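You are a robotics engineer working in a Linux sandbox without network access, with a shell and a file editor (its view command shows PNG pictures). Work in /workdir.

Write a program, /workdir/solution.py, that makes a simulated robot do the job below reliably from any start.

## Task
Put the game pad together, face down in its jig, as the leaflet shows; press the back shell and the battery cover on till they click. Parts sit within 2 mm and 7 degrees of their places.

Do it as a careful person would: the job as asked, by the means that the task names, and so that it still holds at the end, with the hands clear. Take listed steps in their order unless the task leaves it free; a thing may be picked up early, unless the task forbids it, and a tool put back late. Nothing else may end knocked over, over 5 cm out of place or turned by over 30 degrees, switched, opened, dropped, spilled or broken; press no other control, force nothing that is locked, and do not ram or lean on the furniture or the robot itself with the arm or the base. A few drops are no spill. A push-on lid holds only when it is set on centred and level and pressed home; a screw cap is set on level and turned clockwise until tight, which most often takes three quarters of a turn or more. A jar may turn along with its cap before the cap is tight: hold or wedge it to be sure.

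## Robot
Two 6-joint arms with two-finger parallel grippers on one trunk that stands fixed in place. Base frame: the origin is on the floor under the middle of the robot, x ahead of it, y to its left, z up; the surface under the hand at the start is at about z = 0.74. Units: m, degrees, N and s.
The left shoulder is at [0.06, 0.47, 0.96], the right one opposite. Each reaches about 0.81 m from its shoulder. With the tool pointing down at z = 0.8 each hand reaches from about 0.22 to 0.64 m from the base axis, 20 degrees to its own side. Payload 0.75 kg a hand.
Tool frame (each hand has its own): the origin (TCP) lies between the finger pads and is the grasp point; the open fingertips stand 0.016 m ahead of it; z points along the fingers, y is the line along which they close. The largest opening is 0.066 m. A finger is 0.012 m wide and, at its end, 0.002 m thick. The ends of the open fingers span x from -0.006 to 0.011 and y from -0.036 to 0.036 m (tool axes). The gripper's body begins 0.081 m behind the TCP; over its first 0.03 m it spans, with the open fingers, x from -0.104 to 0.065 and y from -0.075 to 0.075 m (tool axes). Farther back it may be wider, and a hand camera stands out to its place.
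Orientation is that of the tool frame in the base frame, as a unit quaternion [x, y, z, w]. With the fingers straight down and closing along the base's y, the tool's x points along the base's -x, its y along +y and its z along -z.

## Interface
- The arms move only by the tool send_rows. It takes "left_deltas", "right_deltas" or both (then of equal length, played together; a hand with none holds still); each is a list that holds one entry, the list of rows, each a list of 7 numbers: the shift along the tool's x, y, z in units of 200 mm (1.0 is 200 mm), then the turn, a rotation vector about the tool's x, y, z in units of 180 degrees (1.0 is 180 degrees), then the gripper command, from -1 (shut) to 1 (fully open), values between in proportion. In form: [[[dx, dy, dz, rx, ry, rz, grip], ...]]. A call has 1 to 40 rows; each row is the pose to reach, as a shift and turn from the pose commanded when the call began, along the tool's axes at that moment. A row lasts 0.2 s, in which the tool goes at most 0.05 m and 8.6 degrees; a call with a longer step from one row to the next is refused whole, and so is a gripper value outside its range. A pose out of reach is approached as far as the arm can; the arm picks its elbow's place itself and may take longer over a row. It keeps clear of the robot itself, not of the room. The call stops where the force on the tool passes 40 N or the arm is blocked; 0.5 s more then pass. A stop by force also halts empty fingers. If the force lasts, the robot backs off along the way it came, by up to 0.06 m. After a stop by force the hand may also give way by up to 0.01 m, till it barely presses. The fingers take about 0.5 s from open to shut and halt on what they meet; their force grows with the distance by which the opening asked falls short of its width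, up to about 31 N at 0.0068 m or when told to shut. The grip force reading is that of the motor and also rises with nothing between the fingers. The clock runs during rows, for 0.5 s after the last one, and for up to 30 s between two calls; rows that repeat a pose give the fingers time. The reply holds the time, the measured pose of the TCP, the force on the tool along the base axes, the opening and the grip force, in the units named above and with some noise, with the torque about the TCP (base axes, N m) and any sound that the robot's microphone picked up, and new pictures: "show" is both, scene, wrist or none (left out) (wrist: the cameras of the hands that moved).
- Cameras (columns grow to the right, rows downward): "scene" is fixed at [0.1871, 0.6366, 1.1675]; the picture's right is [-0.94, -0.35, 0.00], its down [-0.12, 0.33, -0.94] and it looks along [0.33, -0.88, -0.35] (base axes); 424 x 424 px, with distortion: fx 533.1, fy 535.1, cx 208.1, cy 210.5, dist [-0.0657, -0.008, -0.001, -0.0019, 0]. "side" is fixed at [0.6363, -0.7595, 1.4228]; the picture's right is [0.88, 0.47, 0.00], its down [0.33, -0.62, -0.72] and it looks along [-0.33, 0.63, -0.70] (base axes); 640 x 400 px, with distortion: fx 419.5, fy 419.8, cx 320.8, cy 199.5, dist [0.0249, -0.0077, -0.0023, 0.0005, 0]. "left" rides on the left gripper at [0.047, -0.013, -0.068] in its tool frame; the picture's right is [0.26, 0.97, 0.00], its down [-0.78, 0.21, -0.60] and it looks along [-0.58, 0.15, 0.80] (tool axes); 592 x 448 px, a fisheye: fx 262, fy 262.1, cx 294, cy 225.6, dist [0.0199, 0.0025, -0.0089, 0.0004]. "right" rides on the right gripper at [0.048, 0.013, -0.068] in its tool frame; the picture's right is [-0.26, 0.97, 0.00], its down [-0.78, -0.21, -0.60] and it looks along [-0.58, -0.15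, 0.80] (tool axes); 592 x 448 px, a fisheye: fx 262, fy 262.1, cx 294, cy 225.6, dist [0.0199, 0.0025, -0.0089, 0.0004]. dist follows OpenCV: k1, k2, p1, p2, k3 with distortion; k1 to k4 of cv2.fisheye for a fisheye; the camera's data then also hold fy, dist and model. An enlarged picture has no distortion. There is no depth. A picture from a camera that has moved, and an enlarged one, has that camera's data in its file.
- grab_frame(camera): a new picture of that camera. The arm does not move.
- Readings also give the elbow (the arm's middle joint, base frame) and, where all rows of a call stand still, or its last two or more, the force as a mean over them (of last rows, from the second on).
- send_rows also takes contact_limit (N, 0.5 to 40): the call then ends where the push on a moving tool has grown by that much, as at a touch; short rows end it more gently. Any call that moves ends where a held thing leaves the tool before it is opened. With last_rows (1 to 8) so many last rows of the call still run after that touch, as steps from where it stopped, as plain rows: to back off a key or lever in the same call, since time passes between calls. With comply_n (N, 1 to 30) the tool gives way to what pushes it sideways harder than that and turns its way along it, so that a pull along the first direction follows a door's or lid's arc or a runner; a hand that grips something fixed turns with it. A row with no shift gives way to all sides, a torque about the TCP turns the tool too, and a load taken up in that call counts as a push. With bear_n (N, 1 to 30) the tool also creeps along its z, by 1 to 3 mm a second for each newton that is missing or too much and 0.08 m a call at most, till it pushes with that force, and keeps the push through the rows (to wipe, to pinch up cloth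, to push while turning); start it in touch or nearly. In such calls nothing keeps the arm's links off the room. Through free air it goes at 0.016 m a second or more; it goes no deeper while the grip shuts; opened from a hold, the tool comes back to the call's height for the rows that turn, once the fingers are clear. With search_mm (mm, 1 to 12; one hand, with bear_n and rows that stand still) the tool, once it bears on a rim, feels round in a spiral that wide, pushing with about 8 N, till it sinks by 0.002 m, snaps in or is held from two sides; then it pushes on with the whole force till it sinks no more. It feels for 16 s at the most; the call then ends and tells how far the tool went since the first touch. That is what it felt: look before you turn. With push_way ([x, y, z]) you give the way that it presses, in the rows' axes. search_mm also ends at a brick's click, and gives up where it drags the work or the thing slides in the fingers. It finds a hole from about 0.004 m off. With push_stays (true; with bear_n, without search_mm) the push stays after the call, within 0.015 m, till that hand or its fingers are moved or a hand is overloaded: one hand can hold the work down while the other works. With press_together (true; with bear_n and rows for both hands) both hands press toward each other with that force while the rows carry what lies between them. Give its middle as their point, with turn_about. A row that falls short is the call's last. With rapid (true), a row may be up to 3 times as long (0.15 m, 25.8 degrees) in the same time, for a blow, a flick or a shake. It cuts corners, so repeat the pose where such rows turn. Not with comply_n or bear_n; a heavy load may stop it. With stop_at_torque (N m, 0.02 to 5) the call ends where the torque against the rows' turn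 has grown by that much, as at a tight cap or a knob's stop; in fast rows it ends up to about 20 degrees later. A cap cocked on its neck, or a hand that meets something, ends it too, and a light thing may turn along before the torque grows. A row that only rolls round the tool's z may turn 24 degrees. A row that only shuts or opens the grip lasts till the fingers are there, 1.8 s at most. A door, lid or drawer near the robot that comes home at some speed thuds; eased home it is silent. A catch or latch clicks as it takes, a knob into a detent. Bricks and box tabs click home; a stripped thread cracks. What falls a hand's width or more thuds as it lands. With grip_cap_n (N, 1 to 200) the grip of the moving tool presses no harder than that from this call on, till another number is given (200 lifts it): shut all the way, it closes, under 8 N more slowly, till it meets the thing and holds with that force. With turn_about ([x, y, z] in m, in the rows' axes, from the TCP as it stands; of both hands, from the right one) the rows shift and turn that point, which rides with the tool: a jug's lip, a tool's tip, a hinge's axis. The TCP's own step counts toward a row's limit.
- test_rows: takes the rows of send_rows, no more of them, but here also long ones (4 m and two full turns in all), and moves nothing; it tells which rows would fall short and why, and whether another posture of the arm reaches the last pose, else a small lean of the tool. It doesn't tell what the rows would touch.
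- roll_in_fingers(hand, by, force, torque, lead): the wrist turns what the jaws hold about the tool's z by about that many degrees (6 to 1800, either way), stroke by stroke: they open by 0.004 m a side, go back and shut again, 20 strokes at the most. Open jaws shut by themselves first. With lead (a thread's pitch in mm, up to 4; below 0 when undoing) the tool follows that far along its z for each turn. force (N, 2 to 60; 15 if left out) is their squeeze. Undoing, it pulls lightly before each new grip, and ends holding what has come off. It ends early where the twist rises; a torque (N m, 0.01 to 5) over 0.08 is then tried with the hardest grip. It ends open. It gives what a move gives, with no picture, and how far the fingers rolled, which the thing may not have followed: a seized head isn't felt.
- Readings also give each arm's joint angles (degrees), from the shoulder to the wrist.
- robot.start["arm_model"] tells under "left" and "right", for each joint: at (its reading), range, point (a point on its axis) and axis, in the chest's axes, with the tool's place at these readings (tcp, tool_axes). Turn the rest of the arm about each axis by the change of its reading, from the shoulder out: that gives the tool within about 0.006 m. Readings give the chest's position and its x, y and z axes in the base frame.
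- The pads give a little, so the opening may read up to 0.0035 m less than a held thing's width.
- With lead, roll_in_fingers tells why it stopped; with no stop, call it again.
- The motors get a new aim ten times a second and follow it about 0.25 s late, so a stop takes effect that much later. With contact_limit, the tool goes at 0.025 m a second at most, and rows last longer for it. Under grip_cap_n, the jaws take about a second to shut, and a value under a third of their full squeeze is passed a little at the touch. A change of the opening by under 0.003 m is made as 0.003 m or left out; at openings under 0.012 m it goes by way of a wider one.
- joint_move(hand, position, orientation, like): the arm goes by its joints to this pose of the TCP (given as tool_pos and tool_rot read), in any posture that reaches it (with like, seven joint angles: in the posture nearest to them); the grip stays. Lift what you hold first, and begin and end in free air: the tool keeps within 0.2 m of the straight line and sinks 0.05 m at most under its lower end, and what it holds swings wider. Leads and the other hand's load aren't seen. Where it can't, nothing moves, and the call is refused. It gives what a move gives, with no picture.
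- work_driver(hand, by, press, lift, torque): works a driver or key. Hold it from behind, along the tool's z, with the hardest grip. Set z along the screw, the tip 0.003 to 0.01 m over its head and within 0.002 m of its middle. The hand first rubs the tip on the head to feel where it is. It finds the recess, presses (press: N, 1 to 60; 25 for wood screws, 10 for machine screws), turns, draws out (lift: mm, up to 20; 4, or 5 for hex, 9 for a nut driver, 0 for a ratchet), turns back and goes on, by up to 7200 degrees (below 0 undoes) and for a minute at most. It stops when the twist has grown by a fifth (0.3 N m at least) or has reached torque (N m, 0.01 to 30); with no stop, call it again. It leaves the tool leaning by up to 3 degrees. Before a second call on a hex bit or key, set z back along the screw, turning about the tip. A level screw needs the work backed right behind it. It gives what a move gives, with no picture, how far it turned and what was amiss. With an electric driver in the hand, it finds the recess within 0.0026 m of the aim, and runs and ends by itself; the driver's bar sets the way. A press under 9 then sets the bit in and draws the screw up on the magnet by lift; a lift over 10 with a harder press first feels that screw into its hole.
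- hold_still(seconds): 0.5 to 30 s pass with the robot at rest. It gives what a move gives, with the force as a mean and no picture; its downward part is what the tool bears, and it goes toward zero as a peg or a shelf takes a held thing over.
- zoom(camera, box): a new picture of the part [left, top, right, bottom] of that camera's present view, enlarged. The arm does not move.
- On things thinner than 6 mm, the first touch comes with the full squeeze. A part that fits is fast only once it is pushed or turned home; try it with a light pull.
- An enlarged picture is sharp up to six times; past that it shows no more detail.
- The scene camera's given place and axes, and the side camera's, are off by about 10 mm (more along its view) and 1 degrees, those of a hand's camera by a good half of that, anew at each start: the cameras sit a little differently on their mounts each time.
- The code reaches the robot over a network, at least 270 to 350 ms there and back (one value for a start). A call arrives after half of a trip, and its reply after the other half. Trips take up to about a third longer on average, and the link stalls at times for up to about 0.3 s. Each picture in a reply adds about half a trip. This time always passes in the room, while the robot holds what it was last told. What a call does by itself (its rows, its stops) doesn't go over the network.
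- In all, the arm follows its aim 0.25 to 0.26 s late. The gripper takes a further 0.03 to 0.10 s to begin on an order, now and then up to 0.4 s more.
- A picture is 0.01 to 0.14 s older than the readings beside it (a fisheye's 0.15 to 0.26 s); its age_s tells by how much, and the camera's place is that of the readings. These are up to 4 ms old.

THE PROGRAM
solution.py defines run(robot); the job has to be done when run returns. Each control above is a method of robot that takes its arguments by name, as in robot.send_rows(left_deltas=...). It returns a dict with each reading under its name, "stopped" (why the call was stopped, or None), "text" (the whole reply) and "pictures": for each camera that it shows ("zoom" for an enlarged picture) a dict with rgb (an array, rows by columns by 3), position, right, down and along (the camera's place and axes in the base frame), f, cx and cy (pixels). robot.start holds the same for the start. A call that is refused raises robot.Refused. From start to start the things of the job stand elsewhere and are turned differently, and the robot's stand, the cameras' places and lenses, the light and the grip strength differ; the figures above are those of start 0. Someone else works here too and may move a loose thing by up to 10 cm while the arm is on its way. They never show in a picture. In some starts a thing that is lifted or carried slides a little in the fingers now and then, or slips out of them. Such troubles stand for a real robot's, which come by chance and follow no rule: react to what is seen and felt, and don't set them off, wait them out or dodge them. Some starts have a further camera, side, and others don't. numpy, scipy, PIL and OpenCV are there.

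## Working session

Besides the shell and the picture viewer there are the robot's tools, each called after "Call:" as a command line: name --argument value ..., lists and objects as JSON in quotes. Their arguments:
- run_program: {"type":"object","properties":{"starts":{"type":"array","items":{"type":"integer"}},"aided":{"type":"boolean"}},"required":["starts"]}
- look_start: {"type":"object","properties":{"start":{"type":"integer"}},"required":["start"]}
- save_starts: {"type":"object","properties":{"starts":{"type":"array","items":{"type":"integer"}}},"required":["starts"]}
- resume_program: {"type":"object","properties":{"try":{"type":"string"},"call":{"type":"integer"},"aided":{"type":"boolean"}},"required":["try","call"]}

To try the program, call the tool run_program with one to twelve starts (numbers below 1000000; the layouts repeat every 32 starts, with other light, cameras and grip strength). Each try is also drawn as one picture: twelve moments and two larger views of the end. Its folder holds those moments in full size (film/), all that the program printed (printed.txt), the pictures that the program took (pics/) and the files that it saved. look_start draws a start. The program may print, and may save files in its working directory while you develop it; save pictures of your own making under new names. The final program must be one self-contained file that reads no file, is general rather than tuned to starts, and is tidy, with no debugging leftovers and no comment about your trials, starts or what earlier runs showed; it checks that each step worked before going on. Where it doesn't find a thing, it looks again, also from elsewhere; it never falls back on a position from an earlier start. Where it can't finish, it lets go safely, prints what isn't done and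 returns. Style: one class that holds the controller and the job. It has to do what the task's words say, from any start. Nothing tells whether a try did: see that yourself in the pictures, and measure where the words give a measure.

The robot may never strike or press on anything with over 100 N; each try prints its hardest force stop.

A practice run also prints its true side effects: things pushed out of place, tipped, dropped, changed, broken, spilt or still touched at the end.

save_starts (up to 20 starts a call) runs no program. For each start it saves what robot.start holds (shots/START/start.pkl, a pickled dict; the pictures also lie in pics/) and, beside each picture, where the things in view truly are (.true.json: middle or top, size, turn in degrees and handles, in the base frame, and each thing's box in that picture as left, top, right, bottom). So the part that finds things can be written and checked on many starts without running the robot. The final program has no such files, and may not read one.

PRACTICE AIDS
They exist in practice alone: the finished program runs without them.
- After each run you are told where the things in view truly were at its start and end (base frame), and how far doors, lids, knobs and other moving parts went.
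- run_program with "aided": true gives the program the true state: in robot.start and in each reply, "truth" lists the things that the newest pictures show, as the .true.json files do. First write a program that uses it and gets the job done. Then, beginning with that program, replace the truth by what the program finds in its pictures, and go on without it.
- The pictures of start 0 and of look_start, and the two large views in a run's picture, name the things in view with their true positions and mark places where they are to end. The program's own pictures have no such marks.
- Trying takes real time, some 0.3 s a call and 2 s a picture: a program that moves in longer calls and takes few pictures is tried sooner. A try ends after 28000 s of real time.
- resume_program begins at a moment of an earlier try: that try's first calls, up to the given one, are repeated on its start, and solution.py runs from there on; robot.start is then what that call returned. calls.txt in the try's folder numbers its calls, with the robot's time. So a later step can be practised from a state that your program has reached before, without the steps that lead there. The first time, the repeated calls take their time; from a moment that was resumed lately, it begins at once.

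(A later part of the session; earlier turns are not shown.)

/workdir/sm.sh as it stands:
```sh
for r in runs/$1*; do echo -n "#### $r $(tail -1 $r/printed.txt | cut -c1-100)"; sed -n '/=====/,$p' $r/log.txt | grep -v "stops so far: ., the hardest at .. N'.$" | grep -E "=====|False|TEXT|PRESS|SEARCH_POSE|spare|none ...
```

Call:
run_program --starts '[704,705,706,707,708,709,710,711,712,713,714,715]'

```text
start 704: the program ran to its end; ended at 948 s after 399 calls; force stops 0; side effects: none; picture: runs/091_start704/film.png
truly, at the start (base frame, m): orange pad button middle [0.443, -0.268, 0.746], turned 130.0 degrees; cream pad button middle [0.396, -0.19, 0.746], turned 77.0 degrees; cream pad button middle [0.342, -0.079, 0.746], turned -178.0 degrees; orange pad button middle [0.392, -0.101, 0.746], turned 5.0 degrees; direction key middle [0.445, -0.337, 0.746], turned -120.0 degrees; start key strip middle [0.298, 0.009, 0.745], turned 23.0 degrees; contact rubber middle [0.492, 0.122, 0.756], turned -117.0 degrees; contact rubber middle [0.457, 0.054, 0.756], turned -117.0 degrees; pad circuit board middle [0.529, 0.06, 0.758], turned -117.0 degrees; battery pack middle [0.362, -0.416, 0.744], turned 24.0 degrees; back shell middle [0.558, -0.349, 0.749], turned 78.0 degrees; battery cover middle [0.345, -0.277, 0.746], turned -60.0 degrees; swab tube middle [0.455, -0.531, 0.783], turned -85.0 degrees; alcohol bottle middle [0.375, -0.532, 0.783], turned -80.0 degrees; ribbed rest middle [0.502, 0.074, 0.747], turned -117.0 degrees; contact spray can middle [0.535, -0.53, 0.792], turned -105.0 degrees
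truly, at the end (base frame, m): orange pad button middle [0.463, -0.192, 0.753], turned 176.0 degrees; cream pad button middle [0.475, -0.204, 0.753], turned 30.0 degrees; cream pad button middle [0.487, -0.192, 0.753], turned -143.0 degrees; orange pad button middle [0.475, -0.18, 0.753], turned -25.0 degrees; direction key middle [0.475, -0.108, 0.753], turned -90.0 degrees; start key strip middle [0.469, -0.15, 0.753], turned -90.0 degrees; contact rubber middle [0.476, -0.192, 0.761], turned -90.0 degrees; contact rubber middle [0.475, -0.108, 0.761], turned 180.0 degrees; pad circuit board middle [0.475, -0.15, 0.766], turned -90.0 degrees; battery pack middle [0.475, -0.15, 0.778], turned 90.0 degrees; back shell middle [0.475, -0.15, 0.768], turned 90.0 degrees; battery cover middle [0.475, -0.15, 0.779], turned -90.0 degrees; yellow lead middle [0.372, 0.331, 0.743]; yellow plug middle [0.484, 0.297, 0.746], turned -90.0 degrees; polish bottle middle [0.3, -0.532, 0.776], turned -95.0 degrees; yellow plug middle [0.49, 0.363, 0.746], turned -90.0 degrees
done 932.6

start 705: the program ran to its end; ended at 1078 s after 420 calls; force stops 0; side effects: none; picture: runs/091_start705/film.png
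truly, at the start (base frame, m): orange pad button middle [0.426, -0.303, 0.746], turned 79.0 degrees; cream pad button middle [0.382, -0.089, 0.746], turned 119.0 degrees; cream pad button middle [0.407, -0.209, 0.746], turned -23.0 degrees; orange pad button middle [0.683, -0.296, 0.746], turned 16.0 degrees; direction key middle [0.467, 0.002, 0.746], turned -24.0 degrees; start key strip middle [0.579, -0.268, 0.745], turned -152.0 degrees; contact rubber middle [0.532, 0.175, 0.756], turned -83.0 degrees; contact rubber middle [0.541, 0.099, 0.756], turned -83.0 degrees; pad circuit board middle [0.597, 0.144, 0.758], turned -83.0 degrees; battery pack middle [0.487, -0.076, 0.744], turned 93.0 degrees; back shell middle [0.485, -0.207, 0.749], turned 90.0 degrees; battery cover middle [0.587, -0.357, 0.746], turned -32.0 degrees; alcohol bottle middle [0.475, -0.482, 0.783], turned -80.0 degrees; polish bottle middle [0.4, -0.482, 0.776], turned -95.0 degrees; swab tube middle [0.555, -0.481, 0.783], turned -85.0 degrees; contact spray can middle [0.635, -0.48, 0.792], turned -105.0 degrees
truly, at the end (base frame, m): orange pad button middle [0.575, -0.13, 0.753], turned 1.0 degrees; cream pad button middle [0.575, -0.154, 0.753], turned 89.0 degrees; cream pad button middle [0.587, -0.142, 0.753], turned -11.0 degrees; orange pad button middle [0.563, -0.142, 0.753], turned 74.0 degrees; direction key middle [0.575, -0.058, 0.753], turned 0.0 degrees; start key strip middle [0.569, -0.1, 0.753], turned -90.0 degrees; contact rubber middle [0.575, -0.058, 0.761], turned 180.0 degrees; contact rubber middle [0.575, -0.142, 0.761], turned -90.0 degrees; pad circuit board middle [0.575, -0.1, 0.766], turned -90.0 degrees; battery pack middle [0.575, -0.1,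 0.778], turned 90.0 degrees; back shell middle [0.575, -0.1, 0.768], turned 90.0 degrees; battery cover middle [0.575, -0.1, 0.779], turned 90.0 degrees; polish bottle middle [0.4, -0.482, 0.776], turned -95.0 degrees; yellow lead middle [0.472, 0.381, 0.743]; alcohol bottle middle [0.475, -0.482, 0.783], turned -80.0 degrees; swab tube middle [0.555, -0.481, 0.783], turned -85.0 degrees
done 1062.0

start 706: the program ran to its end; ended at 1013 s after 416 calls; force stops 0; side effects: none; picture: runs/091_start706/film.png
truly, at the start (base frame, m): orange pad button middle [0.359, -0.017, 0.746], turned 171.0 degrees; cream pad button middle [0.395, 0.028, 0.746], turned -18.0 degrees; cream pad button middle [0.289, -0.125, 0.746], turned -164.0 degrees; orange pad button middle [0.397, -0.112, 0.746], turned 178.0 degrees; direction key middle [0.342, -0.08, 0.746], turned 138.0 degrees; start key strip middle [0.602, 0.076, 0.745], turned -114.0 degrees; contact rubber middle [0.468, 0.214, 0.756], turned -84.0 degrees; contact rubber middle [0.477, 0.139, 0.756], turned -84.0 degrees; pad circuit board middle [0.533, 0.183, 0.758], turned -84.0 degrees; battery pack middle [0.363, 0.122, 0.744], turned 73.0 degrees; back shell middle [0.402, -0.248, 0.749], turned 169.0 degrees; battery cover middle [0.587, -0.325, 0.746], turned -16.0 degrees; front shell middle [0.475, -0.05, 0.759], turned -90.0 degrees; ribbed rest middle [0.503, 0.18, 0.747], turned -84.0 degrees; alcohol bottle middle [0.375, -0.432, 0.783], turned -80.0 degrees; polish bottle middle [0.3, -0.432, 0.776], turned -95.0 degrees
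truly, at the end (base frame, m): orange pad button middle [0.463, -0.092, 0.753], turned -177.0 degrees; cream pad button middle [0.475, -0.104, 0.753], turned -93.0 degrees; cream pad button middle [0.487, -0.092, 0.753], turned -148.0 degrees; orange pad button middle [0.475, -0.08, 0.753], turned 136.0 degrees; direction key middle [0.475, -0.008, 0.753], turned 90.0 degrees; start key strip middle [0.469, -0.05, 0.753], turned 90.0 degrees; contact rubber middle [0.475, -0.092, 0.761], turned -90.0 degrees; contact rubber middle [0.475, -0.008, 0.761], turned 180.0 degrees; pad circuit board middle [0.475, -0.05, 0.766], turned -90.0 degrees; battery pack middle [0.475, -0.05, 0.778], turned 90.0 degrees; back shell middle [0.475, -0.05, 0.768], turned -90.0 degrees; battery cover middle [0.475, -0.05, 0.779], turned 90.0 degrees; polish bottle middle [0.3, -0.432, 0.776], turned -95.0 degrees; alcohol bottle middle [0.375, -0.432, 0.783], turned -80.0 degrees; yellow lead middle [0.372, 0.431, 0.743]; swab tube middle [0.455, -0.431, 0.783], turned -85.0 degrees
done 997.2

start 707: the program ran to its end; ended at 1013 s after 416 calls; force stops 0; side effects: none; picture: runs/091_start707/film.png
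truly, at the start (base frame, m): orange pad button middle [0.588, 0.037, 0.746], turned 149.0 degrees; cream pad button middle [0.671, -0.364, 0.746], turned -62.0 degrees; cream pad button middle [0.351, -0.114, 0.746], turned -8.0 degrees; orange pad button middle [0.422, -0.236, 0.746], turned -84.0 degrees; direction key middle [0.403, 0.134, 0.746], turned 104.0 degrees; start key strip middle [0.602, -0.138, 0.745], turned -158.0 degrees; contact rubber middle [0.501, 0.185, 0.756], turned -78.0 degrees; contact rubber middle [0.518, 0.111, 0.756], turned -78.0 degrees; pad circuit board middle [0.569, 0.161, 0.758], turned -78.0 degrees; battery pack middle [0.403, -0.3, 0.744], turned 35.0 degrees; back shell middle [0.537, -0.281, 0.749], turned 4.0 degrees; battery cover middle [0.412, 0.056, 0.746], turned 126.0 degrees; ribbed rest middle [0.54, 0.155, 0.747], turned -78.0 degrees; swab tube middle [0.505, -0.481, 0.783], turned -85.0 degrees; alcohol bottle middle [0.425, -0.482, 0.783], turned -80.0 degrees; contact spray can middle [0.585, -0.48, 0.792], turned -105.0 degrees
truly, at the end (base frame, m): orange pad button middle [0.513, -0.142, 0.753], turned -150.0 degrees; cream pad button middle [0.525, -0.154, 0.753], turned 14.0 degrees; cream pad button middle [0.537, -0.142, 0.753], turned -6.0 degrees; orange pad button middle [0.525, -0.13, 0.753], turned -96.0 degrees; direction key middle [0.525, -0.058, 0.753], turned 90.0 degrees; start key strip middle [0.519, -0.1, 0.753], turned -90.0 degrees; contact rubber middle [0.525, -0.058, 0.761], turned 0.0 degrees; contact rubber middle [0.525, -0.142, 0.761], turned -90.0 degrees; pad circuit board middle [0.525, -0.1, 0.766], turned -90.0 degrees; battery pack middle [0.525, -0.1, 0.778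], turned 90.0 degrees; back shell middle [0.525, -0.1, 0.768], turned 90.0 degrees; battery cover middle [0.525, -0.1, 0.779], turned 90.0 degrees; polish bottle middle [0.35, -0.482, 0.776], turned -95.0 degrees; yellow lead middle [0.422, 0.381, 0.743]; alcohol bottle middle [0.425, -0.482, 0.783], turned -80.0 degrees; swab tube middle [0.505, -0.481, 0.783], turned -85.0 degrees
done 996.9

start 708: the program ran to its end; ended at 988 s after 407 calls; force stops 0; side effects: none; picture: runs/091_start708/film.png
truly, at the start (base frame, m): orange pad button middle [0.331, -0.084, 0.746], turned 38.0 degrees; cream pad button middle [0.341, -0.278, 0.746], turned 30.0 degrees; cream pad button middle [0.305, -0.001, 0.746], turned 51.0 degrees; orange pad button middle [0.374, -0.169, 0.746], turned 15.0 degrees; direction key middle [0.358, 0.132, 0.746], turned 106.0 degrees; start key strip middle [0.323, -0.034, 0.745], turned -171.0 degrees; contact rubber middle [0.463, 0.213, 0.756], turned -89.0 degrees; contact rubber middle [0.464, 0.137, 0.756], turned -89.0 degrees; pad circuit board middle [0.525, 0.176, 0.758], turned -89.0 degrees; battery pack middle [0.383, 0.006, 0.744], turned -136.0 degrees; back shell middle [0.471, -0.25, 0.749], turned 97.0 degrees; battery cover middle [0.568, -0.013, 0.746], turned 47.0 degrees; ribbed rest middle [0.495, 0.175, 0.747], turned -89.0 degrees; front shell middle [0.475, -0.05, 0.759], turned -90.0 degrees; alcohol bottle middle [0.375, -0.432, 0.783], turned -80.0 degrees; polish bottle middle [0.3, -0.432, 0.776], turned -95.0 degrees
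truly, at the end (base frame, m): orange pad button middle [0.463, -0.092, 0.753], turned 58.0 degrees; cream pad button middle [0.487, -0.092, 0.753], turned 24.0 degrees; cream pad button middle [0.475, -0.104, 0.753], turned 66.0 degrees; orange pad button middle [0.475, -0.08, 0.753], turned -15.0 degrees; direction key middle [0.475, -0.008, 0.753], turned 0.0 degrees; start key strip middle [0.469, -0.05, 0.753], turned 90.0 degrees; contact rubber middle [0.475, -0.092, 0.761], turned -90.0 degrees; contact rubber middle [0.475, -0.008, 0.761], turned 180.0 degrees; pad circuit board middle [0.475, -0.05, 0.766], turned -90.0 degrees; battery pack middle [0.475, -0.05, 0.778], turned -90.0 degrees; back shell middle [0.475, -0.05, 0.768], turned 90.0 degrees; battery cover middle [0.475, -0.05, 0.779], turned 90.0 degrees; polish bottle middle [0.3, -0.432, 0.776], turned -95.0 degrees; alcohol bottle middle [0.375, -0.432, 0.783], turned -80.0 degrees; yellow lead middle [0.372, 0.431, 0.743]; swab tube middle [0.455, -0.431, 0.783], turned -85.0 degrees
done 972.6

start 709: the program ran to its end; ended at 859 s after 359 calls; force stops 0; side effects: none; picture: runs/091_start709/film.png
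truly, at the start (base frame, m): orange pad button middle [0.436, 0.048, 0.746], turned -137.0 degrees; cream pad button middle [0.292, -0.162, 0.746], turned -65.0 degrees; cream pad button middle [0.424, -0.38, 0.746], turned 78.0 degrees; orange pad button middle [0.533, -0.123, 0.746], turned -171.0 degrees; direction key middle [0.359, -0.156, 0.746], turned -31.0 degrees; start key strip middle [0.596, -0.129, 0.745], turned -70.0 degrees; contact rubber middle [0.509, 0.171, 0.756], turned -91.0 degrees; contact rubber middle [0.508, 0.095, 0.756], turned -91.0 degrees; pad circuit board middle [0.569, 0.133, 0.758], turned -91.0 degrees; battery pack middle [0.352, -0.002, 0.744], turned 8.0 degrees; back shell middle [0.574, -0.334, 0.749], turned 106.0 degrees; battery cover middle [0.476, -0.279, 0.746], turned -4.0 degrees; ribbed rest middle [0.539, 0.133, 0.747], turned -91.0 degrees; yellow plug middle [0.484, 0.347, 0.746], turned -90.0 degrees; yellow lead middle [0.372, 0.381, 0.743]; yellow plug middle [0.49, 0.413, 0.746], turned -90.0 degrees
truly, at the end (base frame, m): orange pad button middle [0.475, -0.13, 0.753], turned -180.0 degrees; cream pad button middle [0.487, -0.142, 0.753], turned -47.0 degrees; cream pad button middle [0.475, -0.154, 0.753], turned -158.0 degrees; orange pad button middle [0.463, -0.142, 0.753], turned -169.0 degrees; direction key middle [0.475, -0.058, 0.753], turned 0.0 degrees; start key strip middle [0.469, -0.1, 0.753], turned -90.0 degrees; contact rubber middle [0.475, -0.142, 0.761], turned -90.0 degrees; contact rubber middle [0.475, -0.058, 0.761], turned -180.0 degrees; pad circuit board middle [0.475, -0.1, 0.766], turned -90.0 degrees; battery pack middle [0.475, -0.1, 0.778], turned -90.0 degrees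; back shell middle [0.475, -0.1, 0.768], turned -90.0 degrees; battery cover middle [0.475, -0.1, 0.779], turned 90.0 degrees; yellow lead middle [0.372, 0.381, 0.743]; polish bottle middle [0.3, -0.482, 0.776], turned -95.0 degrees; alcohol bottle middle [0.375, -0.482, 0.783], turned -80.0 degrees; yellow plug middle [0.484, 0.347, 0.746], turned -90.0 degrees
done 844.0

start 710: the program ran to its end; ended at 975 s after 372 calls; force stops 0; side effects: none; picture: runs/091_start710/film.png
truly, at the start (base frame, m): orange pad button middle [0.355, -0.115, 0.746], turned 148.0 degrees; cream pad button middle [0.376, 0.181, 0.746], turned -37.0 degrees; cream pad button middle [0.292, -0.064, 0.746], turned -71.0 degrees; orange pad button middle [0.291, -0.105, 0.746], turned -25.0 degrees; direction key middle [0.342, 0.044, 0.746], turned 159.0 degrees; start key strip middle [0.444, 0.148, 0.745], turned 91.0 degrees; contact rubber middle [0.516, 0.256, 0.756], turned -88.0 degrees; contact rubber middle [0.52, 0.18, 0.756], turned -88.0 degrees; pad circuit board middle [0.579, 0.22, 0.758], turned -88.0 degrees; battery pack middle [0.573, 0.055, 0.744], turned -10.0 degrees; back shell middle [0.492, -0.276, 0.749], turned 152.0 degrees; battery cover middle [0.403, 0.244, 0.746], turned 131.0 degrees; front shell middle [0.475, 0.0, 0.759], turned -90.0 degrees; alcohol bottle middle [0.375, -0.382, 0.783], turned -80.0 degrees; polish bottle middle [0.3, -0.382, 0.776], turned -95.0 degrees; swab tube middle [0.455, -0.381, 0.783], turned -85.0 degrees
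truly, at the end (base frame, m): orange pad button middle [0.463, -0.042, 0.753], turned -151.0 degrees; cream pad button middle [0.487, -0.042, 0.753], turned -106.0 degrees; cream pad button middle [0.475, -0.054, 0.753], turned -88.0 degrees; orange pad button middle [0.475, -0.03, 0.753], turned -127.0 degrees; direction key middle [0.475, 0.042, 0.753], turned 90.0 degrees; start key strip middle [0.469, 0.0, 0.753], turned 90.0 degrees; contact rubber middle [0.474, 0.042, 0.761], turned -180.0 degrees; contact rubber middle [0.475, -0.042, 0.761], turned -90.0 degrees; pad circuit board middle [0.475, 0.0, 0.766], turned -90.0 degrees; battery pack middle [0.475, 0.0, 0.778], turned -90.0 degrees; back shell middle [0.475, 0.0, 0.768], turned -90.0 degrees; battery cover middle [0.475, 0.0, 0.779], turned 90.0 degrees; polish bottle middle [0.3, -0.382, 0.776], turned -95.0 degrees; alcohol bottle middle [0.375, -0.382, 0.783], turned -80.0 degrees; swab tube middle [0.455, -0.381, 0.783], turned -85.0 degrees; yellow lead middle [0.372, 0.481, 0.743]
done 958.8

start 711: the program ran to its end; ended at 859 s after 362 calls; force stops 0; side effects: none; picture: runs/091_start711/film.png
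truly, at the start (base frame, m): orange pad button middle [0.505, 0.112, 0.746], turned 178.0 degrees; cream pad button middle [0.333, -0.236, 0.746], turned 41.0 degrees; cream pad button middle [0.391, -0.04, 0.746], turned -168.0 degrees; orange pad button middle [0.603, -0.141, 0.746], turned -92.0 degrees; direction key middle [0.398, 0.035, 0.746], turned -11.0 degrees; start key strip middle [0.334, -0.078, 0.745], turned 116.0 degrees; contact rubber middle [0.371, 0.192, 0.756], turned -92.0 degrees; contact rubber middle [0.368, 0.116, 0.756], turned -92.0 degrees; pad circuit board middle [0.43, 0.152, 0.758], turned -92.0 degrees; battery pack middle [0.57, -0.021, 0.744], turned 65.0 degrees; back shell middle [0.403, -0.306, 0.749], turned -13.0 degrees; battery cover middle [0.527, -0.188, 0.746], turned 88.0 degrees; ribbed rest middle [0.4, 0.153, 0.747], turned -92.0 degrees; yellow plug middle [0.484, 0.397, 0.746], turned -90.0 degrees; yellow lead middle [0.372, 0.431, 0.743]; front shell middle [0.475, -0.05, 0.759], turned -90.0 degrees
truly, at the end (base frame, m): orange pad button middle [0.475, -0.08, 0.753], turned 132.0 degrees; cream pad button middle [0.487, -0.092, 0.753], turned 144.0 degrees; cream pad button middle [0.475, -0.104, 0.753], turned -140.0 degrees; orange pad button middle [0.463, -0.092, 0.753], turned -73.0 degrees; direction key middle [0.475, -0.008, 0.753], turned 1.0 degrees; start key strip middle [0.469, -0.05, 0.753], turned 90.0 degrees; contact rubber middle [0.475, -0.008, 0.761], turned 180.0 degrees; contact rubber middle [0.475, -0.092, 0.761], turned -90.0 degrees; pad circuit board middle [0.474, -0.05, 0.766], turned -90.0 degrees; battery pack middle [0.475, -0.05, 0.778], turned 90.0 degrees; back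 shell middle [0.475, -0.05, 0.768], turned 90.0 degrees; battery cover middle [0.475, -0.05, 0.779], turned 90.0 degrees; polish bottle middle [0.3, -0.432, 0.776], turned -95.0 degrees; alcohol bottle middle [0.375, -0.432, 0.783], turned -80.0 degrees; yellow lead middle [0.372, 0.431, 0.743]; swab tube middle [0.455, -0.431, 0.783], turned -85.0 degrees
done 844.0

start 712: the program ran to its end; ended at 890 s after 353 calls; force stops 0; side effects: none; picture: runs/091_start712/film.png
truly, at the start (base frame, m): orange pad button middle [0.519, -0.125, 0.746], turned 160.0 degrees; cream pad button middle [0.551, -0.171, 0.746], turned -175.0 degrees; cream pad button middle [0.433, 0.012, 0.746], turned -153.0 degrees; orange pad button middle [0.482, 0.151, 0.746], turned 76.0 degrees; direction key middle [0.444, -0.065, 0.746], turned -105.0 degrees; start key strip middle [0.349, 0.017, 0.745], turned 78.0 degrees; contact rubber middle [0.552, 0.254, 0.756], turned -93.0 degrees; contact rubber middle [0.549, 0.178, 0.756], turned -93.0 degrees; pad circuit board middle [0.611, 0.213, 0.758], turned -93.0 degrees; battery pack middle [0.363, 0.153, 0.744], turned -157.0 degrees; back shell middle [0.616, -0.143, 0.749], turned 91.0 degrees; battery cover middle [0.39, -0.158, 0.746], turned 175.0 degrees; front shell middle [0.525, 0.0, 0.759], turned -90.0 degrees; polish bottle middle [0.35, -0.382, 0.776], turned -95.0 degrees; alcohol bottle middle [0.425, -0.382, 0.783], turned -80.0 degrees; swab tube middle [0.505, -0.381, 0.783], turned -85.0 degrees
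truly, at the end (base frame, m): orange pad button middle [0.513, -0.042, 0.753], turned 161.0 degrees; cream pad button middle [0.525, -0.054, 0.753], turned -175.0 degrees; cream pad button middle [0.537, -0.042, 0.753], turned -136.0 degrees; orange pad button middle [0.525, -0.03, 0.753], turned 118.0 degrees; direction key middle [0.525, 0.042, 0.753], turned -90.0 degrees; start key strip middle [0.519, 0.0, 0.753], turned 90.0 degrees; contact rubber middle [0.525, 0.042, 0.761], turned 180.0 degrees; contact rubber middle [0.525, -0.042, 0.761], turned -90.0 degrees; pad circuit board middle [0.525, 0.0, 0.766], turned -90.0 degrees; battery pack middle [0.525, 0.0, 0.778], turned 90.0 degrees; back shell middle [0.525, 0.0, 0.768], turned 90.0 degrees; battery cover middle [0.525, 0.0, 0.779], turned -90.0 degrees; polish bottle middle [0.35, -0.382, 0.776], turned -95.0 degrees; alcohol bottle middle [0.425, -0.382, 0.783], turned -80.0 degrees; swab tube middle [0.505, -0.381, 0.783], turned -85.0 degrees; yellow lead middle [0.422, 0.481, 0.743]
done 874.4

start 713: the program ran to its end; ended at 1133 s after 468 calls; force stops 0; side effects: none; picture: runs/091_start713/film.png
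truly, at the start (base frame, m): orange pad button middle [0.342, 0.035, 0.746], turned 94.0 degrees; cream pad button middle [0.401, -0.094, 0.746], turned -21.0 degrees; cream pad button middle [0.325, -0.032, 0.746], turned 127.0 degrees; orange pad button middle [0.351, -0.222, 0.746], turned -109.0 degrees; direction key middle [0.393, -0.176, 0.746], turned 76.0 degrees; start key strip middle [0.37, -0.04, 0.745], turned 47.0 degrees; contact rubber middle [0.502, 0.17, 0.756], turned -86.0 degrees; contact rubber middle [0.507, 0.094, 0.756], turned -86.0 degrees; pad circuit board middle [0.565, 0.136, 0.758], turned -86.0 degrees; battery pack middle [0.378, 0.195, 0.744], turned -38.0 degrees; back shell middle [0.544, -0.264, 0.749], turned 53.0 degrees; battery cover middle [0.578, -0.02, 0.746], turned -140.0 degrees; ribbed rest middle [0.535, 0.134, 0.747], turned -86.0 degrees; front shell middle [0.475, -0.05, 0.759], turned -90.0 degrees; yellow lead middle [0.372, 0.431, 0.743]; yellow plug middle [0.484, 0.397, 0.746], turned -90.0 degrees
truly, at the end (base frame, m): orange pad button middle [0.475, -0.08, 0.753], turned 48.0 degrees; cream pad button middle [0.475, -0.104, 0.753], turned -4.0 degrees; cream pad button middle [0.487, -0.092, 0.753], turned 142.0 degrees; orange pad button middle [0.463, -0.092, 0.753], turned -117.0 degrees; direction key middle [0.475, -0.008, 0.753], turned 0.0 degrees; start key strip middle [0.469, -0.05, 0.753], turned -90.0 degrees; contact rubber middle [0.476, -0.092, 0.761], turned -90.0 degrees; contact rubber middle [0.475, -0.008, 0.761], turned 180.0 degrees; pad circuit board middle [0.476, -0.05, 0.766], turned -90.0 degrees; battery pack middle [0.475, -0.05, 0.778], turned -90.0 degrees; back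 shell middle [0.475, -0.05, 0.768], turned 90.0 degrees; battery cover middle [0.475, -0.05, 0.779], turned -90.0 degrees; polish bottle middle [0.3, -0.432, 0.776], turned -95.0 degrees; alcohol bottle middle [0.375, -0.432, 0.783], turned -80.0 degrees; yellow lead middle [0.372, 0.431, 0.743]; swab tube middle [0.455, -0.431, 0.783], turned -85.0 degrees
done 1117.2

start 714: the program ran to its end; ended at 857 s after 350 calls; force stops 0; side effects: none; picture: runs/091_start714/film.png
truly, at the start (base frame, m): orange pad button middle [0.333, -0.306, 0.746], turned -36.0 degrees; cream pad button middle [0.605, -0.249, 0.746], turned -89.0 degrees; cream pad button middle [0.391, -0.373, 0.746], turned -147.0 degrees; orange pad button middle [0.387, -0.091, 0.746], turned 171.0 degrees; direction key middle [0.378, -0.046, 0.746], turned -174.0 degrees; start key strip middle [0.388, -0.289, 0.745], turned 98.0 degrees; contact rubber middle [0.514, 0.162, 0.756], turned -88.0 degrees; contact rubber middle [0.516, 0.086, 0.756], turned -88.0 degrees; pad circuit board middle [0.576, 0.126, 0.758], turned -88.0 degrees; battery pack middle [0.305, 0.054, 0.744], turned -28.0 degrees; back shell middle [0.505, -0.269, 0.749], turned -174.0 degrees; battery cover middle [0.381, 0.07, 0.746], turned -35.0 degrees; front shell middle [0.475, -0.1, 0.759], turned -90.0 degrees; ribbed rest middle [0.546, 0.125, 0.747], turned -88.0 degrees; alcohol bottle middle [0.375, -0.482, 0.783], turned -80.0 degrees; yellow plug middle [0.484, 0.347, 0.746], turned -90.0 degrees
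truly, at the end (base frame, m): orange pad button middle [0.463, -0.141, 0.753], turned -1.0 degrees; cream pad button middle [0.475, -0.154, 0.753], turned -30.0 degrees; cream pad button middle [0.487, -0.142, 0.753], turned -14.0 degrees; orange pad button middle [0.475, -0.13, 0.753], turned 143.0 degrees; direction key middle [0.475, -0.058, 0.753], turned -180.0 degrees; start key strip middle [0.469, -0.1, 0.753], turned 91.0 degrees; contact rubber middle [0.476, -0.058, 0.761], turned 180.0 degrees; contact rubber middle [0.475, -0.142, 0.761], turned -90.0 degrees; pad circuit board middle [0.475, -0.1, 0.766], turned -90.0 degrees; battery pack middle [0.475, -0.099, 0.778], turned -90.0 degrees; back shell middle [0.475, -0.1, 0.768], turned -90.0 degrees; battery cover middle [0.475, -0.1, 0.779], turned -90.0 degrees; yellow lead middle [0.372, 0.381, 0.743]; polish bottle middle [0.3, -0.482, 0.776], turned -95.0 degrees; alcohol bottle middle [0.375, -0.482, 0.783], turned -80.0 degrees; swab tube middle [0.455, -0.481, 0.783], turned -85.0 degrees
done 840.7

start 715: the program ran to its end; ended at 814 s after 324 calls; force stops 0; side effects: none; picture: runs/091_start715/film.png
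truly, at the start (base frame, m): orange pad button middle [0.402, 0.015, 0.746], turned -110.0 degrees; cream pad button middle [0.288, -0.069, 0.746], turned -142.0 degrees; cream pad button middle [0.362, -0.046, 0.746], turned 33.0 degrees; orange pad button middle [0.439, -0.157, 0.746], turned -93.0 degrees; direction key middle [0.59, 0.014, 0.746], turned -89.0 degrees; start key strip middle [0.336, 0.031, 0.745], turned 95.0 degrees; contact rubber middle [0.52, 0.249, 0.756], turned -99.0 degrees; contact rubber middle [0.508, 0.174, 0.756], turned -99.0 degrees; pad circuit board middle [0.574, 0.202, 0.758], turned -99.0 degrees; battery pack middle [0.357, 0.126, 0.744], turned 141.0 degrees; back shell middle [0.564, -0.205, 0.749], turned 90.0 degrees; battery cover middle [0.348, -0.14, 0.746], turned 108.0 degrees; front shell middle [0.475, 0.0, 0.759], turned -90.0 degrees; alcohol bottle middle [0.375, -0.382, 0.783], turned -80.0 degrees; polish bottle middle [0.3, -0.382, 0.776], turned -95.0 degrees; swab tube middle [0.455, -0.381, 0.783], turned -85.0 degrees
truly, at the end (base frame, m): orange pad button middle [0.463, -0.041, 0.753], turned -94.0 degrees; cream pad button middle [0.487, -0.042, 0.753], turned -136.0 degrees; cream pad button middle [0.475, -0.054, 0.753], turned 49.0 degrees; orange pad button middle [0.475, -0.029, 0.753], turned -153.0 degrees; direction key middle [0.475, 0.042, 0.753], turned -180.0 degrees; start key strip middle [0.469, 0.0, 0.753], turned 90.0 degrees; contact rubber middle [0.475, -0.042, 0.761], turned -90.0 degrees; contact rubber middle [0.475, 0.043, 0.761], turned 180.0 degrees; pad circuit board middle [0.475, 0.001, 0.766], turned -90.0 degrees; battery pack middle [0.475, 0.001, 0.778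], turned -90.0 degrees; back shell middle [0.475, 0.0, 0.768], turned 90.0 degrees; battery cover middle [0.475, 0.0, 0.779], turned 90.0 degrees; polish bottle middle [0.3, -0.382, 0.776], turned -95.0 degrees; alcohol bottle middle [0.375, -0.382, 0.783], turned -80.0 degrees; swab tube middle [0.455, -0.381, 0.783], turned -85.0 degrees; yellow lead middle [0.372, 0.481, 0.743]
done 798.4
```

```bash
cd /workdir && cp old/core_087.py solution.py; sh sm.sh 091
```

```text
#### runs/091_start704 done 932.6  |dire p. |star < 208.6 SEARCH_POSE False [298.5 9.0 740.7 y24.1 t0.1] 0.35 -66> < 208.6 EXAMINE False [298.6 9.0 740.9 y24.0 t0.0]> < 221.8 SEARCH_POSE True [357.8 -64.0 751.4 y-173.0 t179.8] 1.0 204>R < 270.1 SEARCH_POSE False [345.3 -192.1 745.6 y-149.8 t76.9] 0.83 139>p. |oran p. |oran ps. |crea < 441.5 SEARCH_POSE False [353.2 -80.2 741.1 y137.8 t1.6] 0.58 21> < 441.5 EXAMINE False [342.8 -79.0 740.9 y-45.0 t0.0]> < 455.6 SEARCH_POSE True [360.7 -81.7 746.2 y64.4 t81.0] 0.98 156>R < 500.8 SEARCH_POSE True [310.8 -137.4 740.7 y150.3 t0.6] 0.94 136>p.pt. |crea < 568.8 SEARCH_POSE True [397.0 -189.8 741.0 y-133.6 t0.6] 0.93 133>ps. |rubb p. |rubb Rpps. |boar Rp. |back p.*P. |batt ps. |cove ps.*P. |end 
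#### runs/091_start705 done 1062.0  |dire < 170.8 SEARCH_POSE True [460.9 2.0 740.0 y-113.5 t0.5] 0.96 246>p. |star p. |oran ps. |oran < 339.4 SEARCH_POSE False [677.3 -297.1 740.0 y-86.4 t0.3] 0.52 7> < 339.4 EXAMINE False [677.5 -296.1 740.3 y0.0 t0.0]> < 354.0 SEARCH_POSE False [607.0 -21.5 748.2 y-50.7 t28.9] 0.33 -58> < 354.0 EXAMINE False [605.6 -22.7 745.1 y-45.0 t0.0]>R < 373.0 SEARCH_POSE False [613.6 49.6 745.1 y-44.7 t76.1] 0.54 15> < 373.0 EXAMINE False [618.3 54.0 740.3 y-45.0 t0.0]> < 402.2 SEARCH_POSE False [396.4 -129.5 740.3 y44.1 t0.2] 0.38 -38> < 402.2 EXAMINE False [396.3 -129.5 740.3 y45.0 t0.0]> < 412.8 SEARCH_POSE False [484.6 -131.0 744.7 y15.5 t78.3] 0.52 7> < 412.8 EXAMINE False [483.0 -122.0 754.0 y45.0 t0.0]> < 426.2 SEARCH_POSE False [459.0 -332.9 740.2 y40.7 t0.8] 0.45 -17> < 426.2 EXAMINE False [459.0 -331.7 740.3 y45.0 t0.0]>ps. |crea < 503.4 SEARCH_POSE True [400.3 -207.7 740.8 y43.5 t0.5] 0.91 130>ps.pt. |crea < 567.0 SEARCH_POSE True [376.2 -88.4 740.5 y-133.8 t0.6] 0.96 145>ps. |rubb Rpp. |rubb Rpp. |boar Rpp. |back p.*P. |batt ps. |cove ps.*P. |end 
#### runs/091_start706 done 997.2  |dire < 169.7 SEARCH_POSE True [342.6 -74.7 739.5 y-130.5 t0.2] 0.92 244>pp. |star Rp. |oran < 333.4 SEARCH_POSE False [401.0 -111.9 744.7 y29.5 t80.0] 0.64 45> < 333.4 EXAMINE False [398.2 -106.9 739.7 y-90.0 t0.0]> < 348.1 SEARCH_POSE True [362.0 -70.4 739.7 y43.5 t0.5] 0.96 144>ps. |oran ps. |crea < 441.1 SEARCH_POSE True [289.6 -120.9 739.8 y-0.3 t0.6] 0.93 135>ps. |crea < 487.5 SEARCH_POSE True [395.2 32.3 740.2 y-43.9 t0.5] 0.91 131>p. |rubb p. |rubb Rpp. |boar < 700.6 TEXT ['stopped in row 14 (left hand): the held thing left the t> < 700.6 HELD False 0.0 chg [ 0. -0. -0. -0. -0. -0.] [-55.9 11.4 42.1 y> < 700.6 INSERT False> < 705.1 SEARCH_POSE False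 [500.7 13.2 759.1 y-164.8 t30.5] 0.79 151> < 705.1 EXAMINE False [486.2 11.9 755.7 y-88.2 t0.4]> < 729.1 SEARCH_POSE True [511.5 65.6 750.1 y-69.4 t15.4] 0.97 241>pps. |back p.*P. |batt psss. |cove ps.*P. |end 
#### runs/091_start707 done 996.9  |dire R < 216.2 SEARCH_POSE True [351.3 38.9 739.3 y-165.8 t0.3] 0.91 227>p. |star ps. |oran p. |oran Rps. |crea < 441.3 SEARCH_POSE True [351.6 -111.9 739.9 y-137.1 t0.7] 0.92 131>ppps.pt. |crea p. |rubb Rpp. |rubb Rpp. |boar Rpps. |back p.*P. |batt ps. |cove ps.*P. |end 
#### runs/091_start708 done 972.6  |dire < 172.8 SEARCH_POSE True [358.2 136.2 739.4 y17.9 t0.1] 0.89 222>p. |star ps. |oran ps. |oran ps. |crea < 401.0 SEARCH_POSE True [346.4 -274.2 740.0 y-129.0 t0.4] 0.94 140>ps. |crea < 456.8 SEARCH_POSE True [305.5 3.0 740.5 y44.3 t0.5] 0.92 130>ps. |rubb p. |rubb Rpp. |boar p. |back p.*P. |batt pssss. |cove Rps.*P. |end 
#### runs/091_start709 done 844.0  |dire ps. |star p. |oran p. |oran ps. |crea < 335.5 SEARCH_POSE True [294.1 -160.6 740.6 y-42.6 t0.5] 0.96 141>ps. |crea ps. |rubb p. |rubb Rpps. |boar p. |back ps.*P. |batt ps.pt. |cove ps.*P. |end 
#### runs/091_start710 done 958.8  |dire ps. |star < 263.4 BEST_SEAT None> < 263.4 INSERT False>p. |oran ps. |oran ps. |crea < 456.7 SEARCH_POSE True [377.6 176.1 740.6 y92.1 t0.8] 0.92 139>p. |crea < 522.7 SEARCH_POSE True [291.4 -68.5 740.5 y45.9 t0.3] 0.9 127>ps. |rubb p. |rubb p. |boar < 701.2 TEXT ['stopped in row 7 (left hand): the held thing left the to> < 701.2 HELD False 14.1 chg [ 0. -0. 0. -0. 0. -0.] [-220.2 103.2 27.> < 701.2 PICK_UP False>ps. |back < 753.8 SEARCH_POSE True [489.0 -282.0 739.4 y-28.3 t0.3] 0.95 735>p.*P. |batt ps. |cove ps.*P. |end 
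#### runs/091_start711 done 844.0  |dire < 161.4 SEARCH_POSE True [402.1 31.7 740.2 y-102.2 t0.1] 0.94 245>p. |star p. |oran p. |oran ps. |crea < 370.5 SEARCH_POSE True [332.3 -239.3 740.6 y44.6 t0.6] 0.96 145>p. |crea < 429.0 SEARCH_POSE True [393.4 -42.8 740.4 y44.8 t0.6] 0.92 129>ps. |rubb p. |rubb p. |boar Rp. |back ps.*P. |batt pspss. |cove ps.*P. |end 
#### runs/091_start712 done 874.4  |dire ps. |star ps. |oran p. |oran p. |crea < 384.1 SEARCH_POSE True [432.6 11.4 742.0 y-0.8 t0.5] 0.95 152>ps. |crea p. |rubb p. |rubb Rpp. |boar Rp. |back < 683.6 SEARCH_POSE True [615.4 -144.4 742.1 y89.9 t0.4] 0.94 719>p.*P. |batt p. |cove p.*P. |end 
#### runs/091_start713 done 1117.2  |dire < 162.2 SEARCH_POSE True [399.5 -174.0 740.3 y166.2 t0.1] 0.95 248>p. |star p. |oran ps. |oran < 322.1 SEARCH_POSE True [357.4 -220.0 740.2 y131.3 t0.5] 0.97 145>ppss < 390.0 SEATING False> < 396.5 SEARCH_POSE True [469.2 -87.1 751.7 y105.3 t29.9] 0.88 89> < 417.1 HELD False 11.4 chg [-0. -0. -0. 0. -0. -0.] [41.2 -11.1 27.8 > < 417.1 PICK_UP False> < 431.2 HELD False 11.4 chg [-0. -0. -0. 0. -0. -0.] [132.0 8.3 7.0 y9>ps. |crea < 495.4 SEARCH_POSE True [329.5 -30.1 741.8 y-47.7 t0.3] 0.9 124>ps.pt. |crea < 556.0 SEARCH_POSE False [409.1 -92.9 740.5 y-44.2 t0.3] 0.19 -94> < 556.0 EXAMINE False [408.7 -92.6 740.7 y-45.0 t0.0]>R < 576.5 SEARCH_POSE False [478.5 135.2 752.8 y51.8 t3.7] 0.25 -76> < 576.5 EXAMINE False [480.0 135.5 756.6 y45.0 t0.0]> < 586.0 SEARCH_POSE False [502.3 136.5 751.2 y-47.8 t0.3] 0.41 -26> < 586.0 EXAMINE False [501.6 136.2 756.6 y-45.0 t0.0]> < 613.9 SEARCH_POSE True [373.8 -10.4 741.5 y84.6 t0.3] 0.93 132>ps. |rubb p. |rubb Rpps. |boar p.pt. |back p.*P. |batt Rps. |cove ps.*P. |end 
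#### runs/091_start714 done 840.7  |dire < 163.5 SEARCH_POSE False [381.7 -42.5 739.9 y-42.9 t0.2] 0.18 -175> < 163.5 EXAMINE False [382.5 -42.8 740.1 y-45.0 t0.0]> < 174.7 SEARCH_POSE True [341.1 11.5 740.4 y-86.1 t0.4] 0.93 238>ps. |star p. |oran < 273.9 SEARCH_POSE True [390.2 -87.0 740.3 y-0.5 t0.4] 0.96 140>p. |oran p. |crea < 366.1 SEARCH_POSE True [397.4 -369.6 739.8 y47.0 t0.5] 0.99 150>ps. |crea ps. |rubb p. |rubb Rpp. |boar p. |back p.*P. |batt ps. |cove ps.*P. |end 
#### runs/091_start715 done 798.4  |dire ps. |star p. |oran p. |oran ps. |crea < 367.5 SEARCH_POSE False [288.9 -68.1 740.8 y-90.1 t0.1] 0.14 -116> < 367.5 EXAMINE False [287.9 -67.9 740.9 y-90.0 t0.0]> < 382.9 SEARCH_POSE True [330.6 -0.1 741.5 y-45.9 t0.4] 0.93 137>p. |crea < 436.7 SEARCH_POSE True [361.5 -44.4 741.2 y-179.1 t0.4] 0.91 129>ps. |rubb p. |rubb p. |boar R < 569.2 SEARCH_POSE True [571.6 205.1 756.1 y-98.4 t0.3] 1.0 259>p. |back < 616.9 SEARCH_POSE True [565.1 -201.4 740.7 y-89.8 t0.3] 0.95 733>p.*P. |batt p. |cove p.*P. |end 
```

```bash
cd /workdir && awk '$1>672 && $1<735' runs/091_start710/log.txt | grep -vE " fit[0-9]+ " | cut -c1-175 | head -24; echo; awk '$1>672 && $1<701' runs/091_start706/log.txt | grep -vE " fit[0-9]+ " | cut -c1-175 | tail -12; grep -h -A3 "SET_GRIP 0 -> 4[4-6]" runs/091*/log.txt | grep -E "SET_GRIP" | awk '{printf "%.1f/%s ",$5,$6}'
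```

```text
 677.0   mv l [475. -43. 786.] err [-1.53  0.57 -0.47] [0.24 0.   0.08] F [5.4, -4.1, -2.0] rch 564
 677.0 RELEASE gap 4.0 tip 19.7 opening 48.3
 677.0 SEATING True [-0.28  0.55 -0.14 -0.18 -0.1   0.13]
 677.0 REVIEW []
 677.0 ===== 8 board call 252
 677.0 INSTALL 8
 677.0 PLAN board [578.8 210.3 753.8 y-90.0 t0.0] left c6.9 w46 l-3.5 tilt35 off [-15.   0.] 
 683.6   mv l [579. 225. 821.] err [ 1.2  -0.96  0.85] [-0.09  0.01  0.21] F [9.4, -2.8, -0.5] rch 535
 683.6 EXAMINE True [580.9 213.9 755.6 y-88.2 t0.2]
 683.6 PLAN board [580.9 213.9 755.6 y-88.2 t0.2] left c6.7 w46 l-3.5 tilt35 off [-15.   0.] 
 687.2   mv l [580. 229. 764.] err [0.44 2.16 1.87] [-0.11  0.17 -0.04] F [-5.9, 1.5, -0.4] rch 529
 690.6   mv l [581. 228. 755.] err [ 0.55 -1.13 -0.64] [-0.04 -0.05  0.35] F [10.4, -3.0, -1.4] rch 530
 692.3   cr 3 [-1.09  0.41 -1.66] [ 0.36  0.35 -0.13] 
 694.3   cr 4 [ 1.53 -0.01 -0.29] [-0.17  0.23 -0.  ] 
 696.3   cr 3 [ 0.43 -0.08 -0.3 ] [ 0.11  0.3  -0.17] 
 697.8 SET_GRIP 0 -> 45.400000000000006 16.0
 701.2 STOP stopped in row 7 (left hand): the held thing left the tool; the commanded pose is now the measured one
 701.2 TEXT ['stopped in row 7 (left hand): the held thing left the tool; the commanded pose is now the measured one']
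 701.2   mv l [581. 228. 769.] err [-1.22 -0.29 -2.36] [0.29 0.   0.16] F [0.8, -0.2, -1.8] rch 530
 701.2 HELD False 14.1 chg [ 0. -0.  0. -0.  0. -0.] [-220.2 103.2 27.6 y2.1 t0.2]
 701.2 PICK_UP False
 702.9 PLAN board [580.4 213.6 751.8 y-88.4 t0.2] left c7.2 w46 l-3.5 tilt35 off [-15.   0.] 
 705.8   mv l [580. 228. 819.] err [-1.39 -0.68 -0.36] [-0.05  0.01  0.19] F [-0.5, 0.0, -1.2] rch 529
 705.8 EXAMINE True [580.0 214.0 754.9 y-87.8 t0.2]

 687.4   mv l [527. 204. 762.] err [ 1.74  2.12 -0.23] [-0.12  0.16 -0.04] F [0.4, 0.6, -1.0] rch 470
 690.3   mv l [527. 205. 753.] err [ 0.44 -0.67 -0.11] [-0.21  0.08  0.13] F [-1.7, 0.2, -1.9] rch 469
 691.8 SET_GRIP 0 -> 45.5 17.0
 694.1   mv l [528. 205. 768.] err [-0.02  0.57 -1.81] [0.09 0.41 0.06] F [-0.1, -1.1, -1.8] rch 469
 694.1 HELD True 45.5 chg [-0.22  0.03 -0.05  0.1  -0.08  0.1 ] [-235.3 56.7 27.2 y5.9 t0.3]
 694.1 PICK_UP True
 694.1 BEST_SEAT [0.0 0.0 23.0 y0.0 t0.0]
 700.6 STOP stopped in row 14 (left hand): the held thing left the tool; the commanded pose is now the measured one
 700.6 TEXT ['stopped in row 14 (left hand): the held thing left the tool; the commanded pose is now the measured one']
 700.6   mv l [475. -30. 774.] err [10.47 56.02  7.21] [-0.86  0.42 -0.84] F [-5.9, 4.9, 0.7] rch 520
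 700.6 HELD False 0.0 chg [ 0. -0. -0. -0. -0. -0.] [-55.9 11.4 42.1 y1.2 t0.4]
 700.6 INSERT False
45.5/16.7 45.5/16.5 45.2/14.1 45.5/17.0 45.5/17.3 45.5/14.0 45.1/14.1 45.5/15.9 45.2/14.8 45.4/16.0 45.4/15.9 45.5/16.3 45.6/15.3 45.6/16.3 45.3/14.4 45.4/15.9 
```

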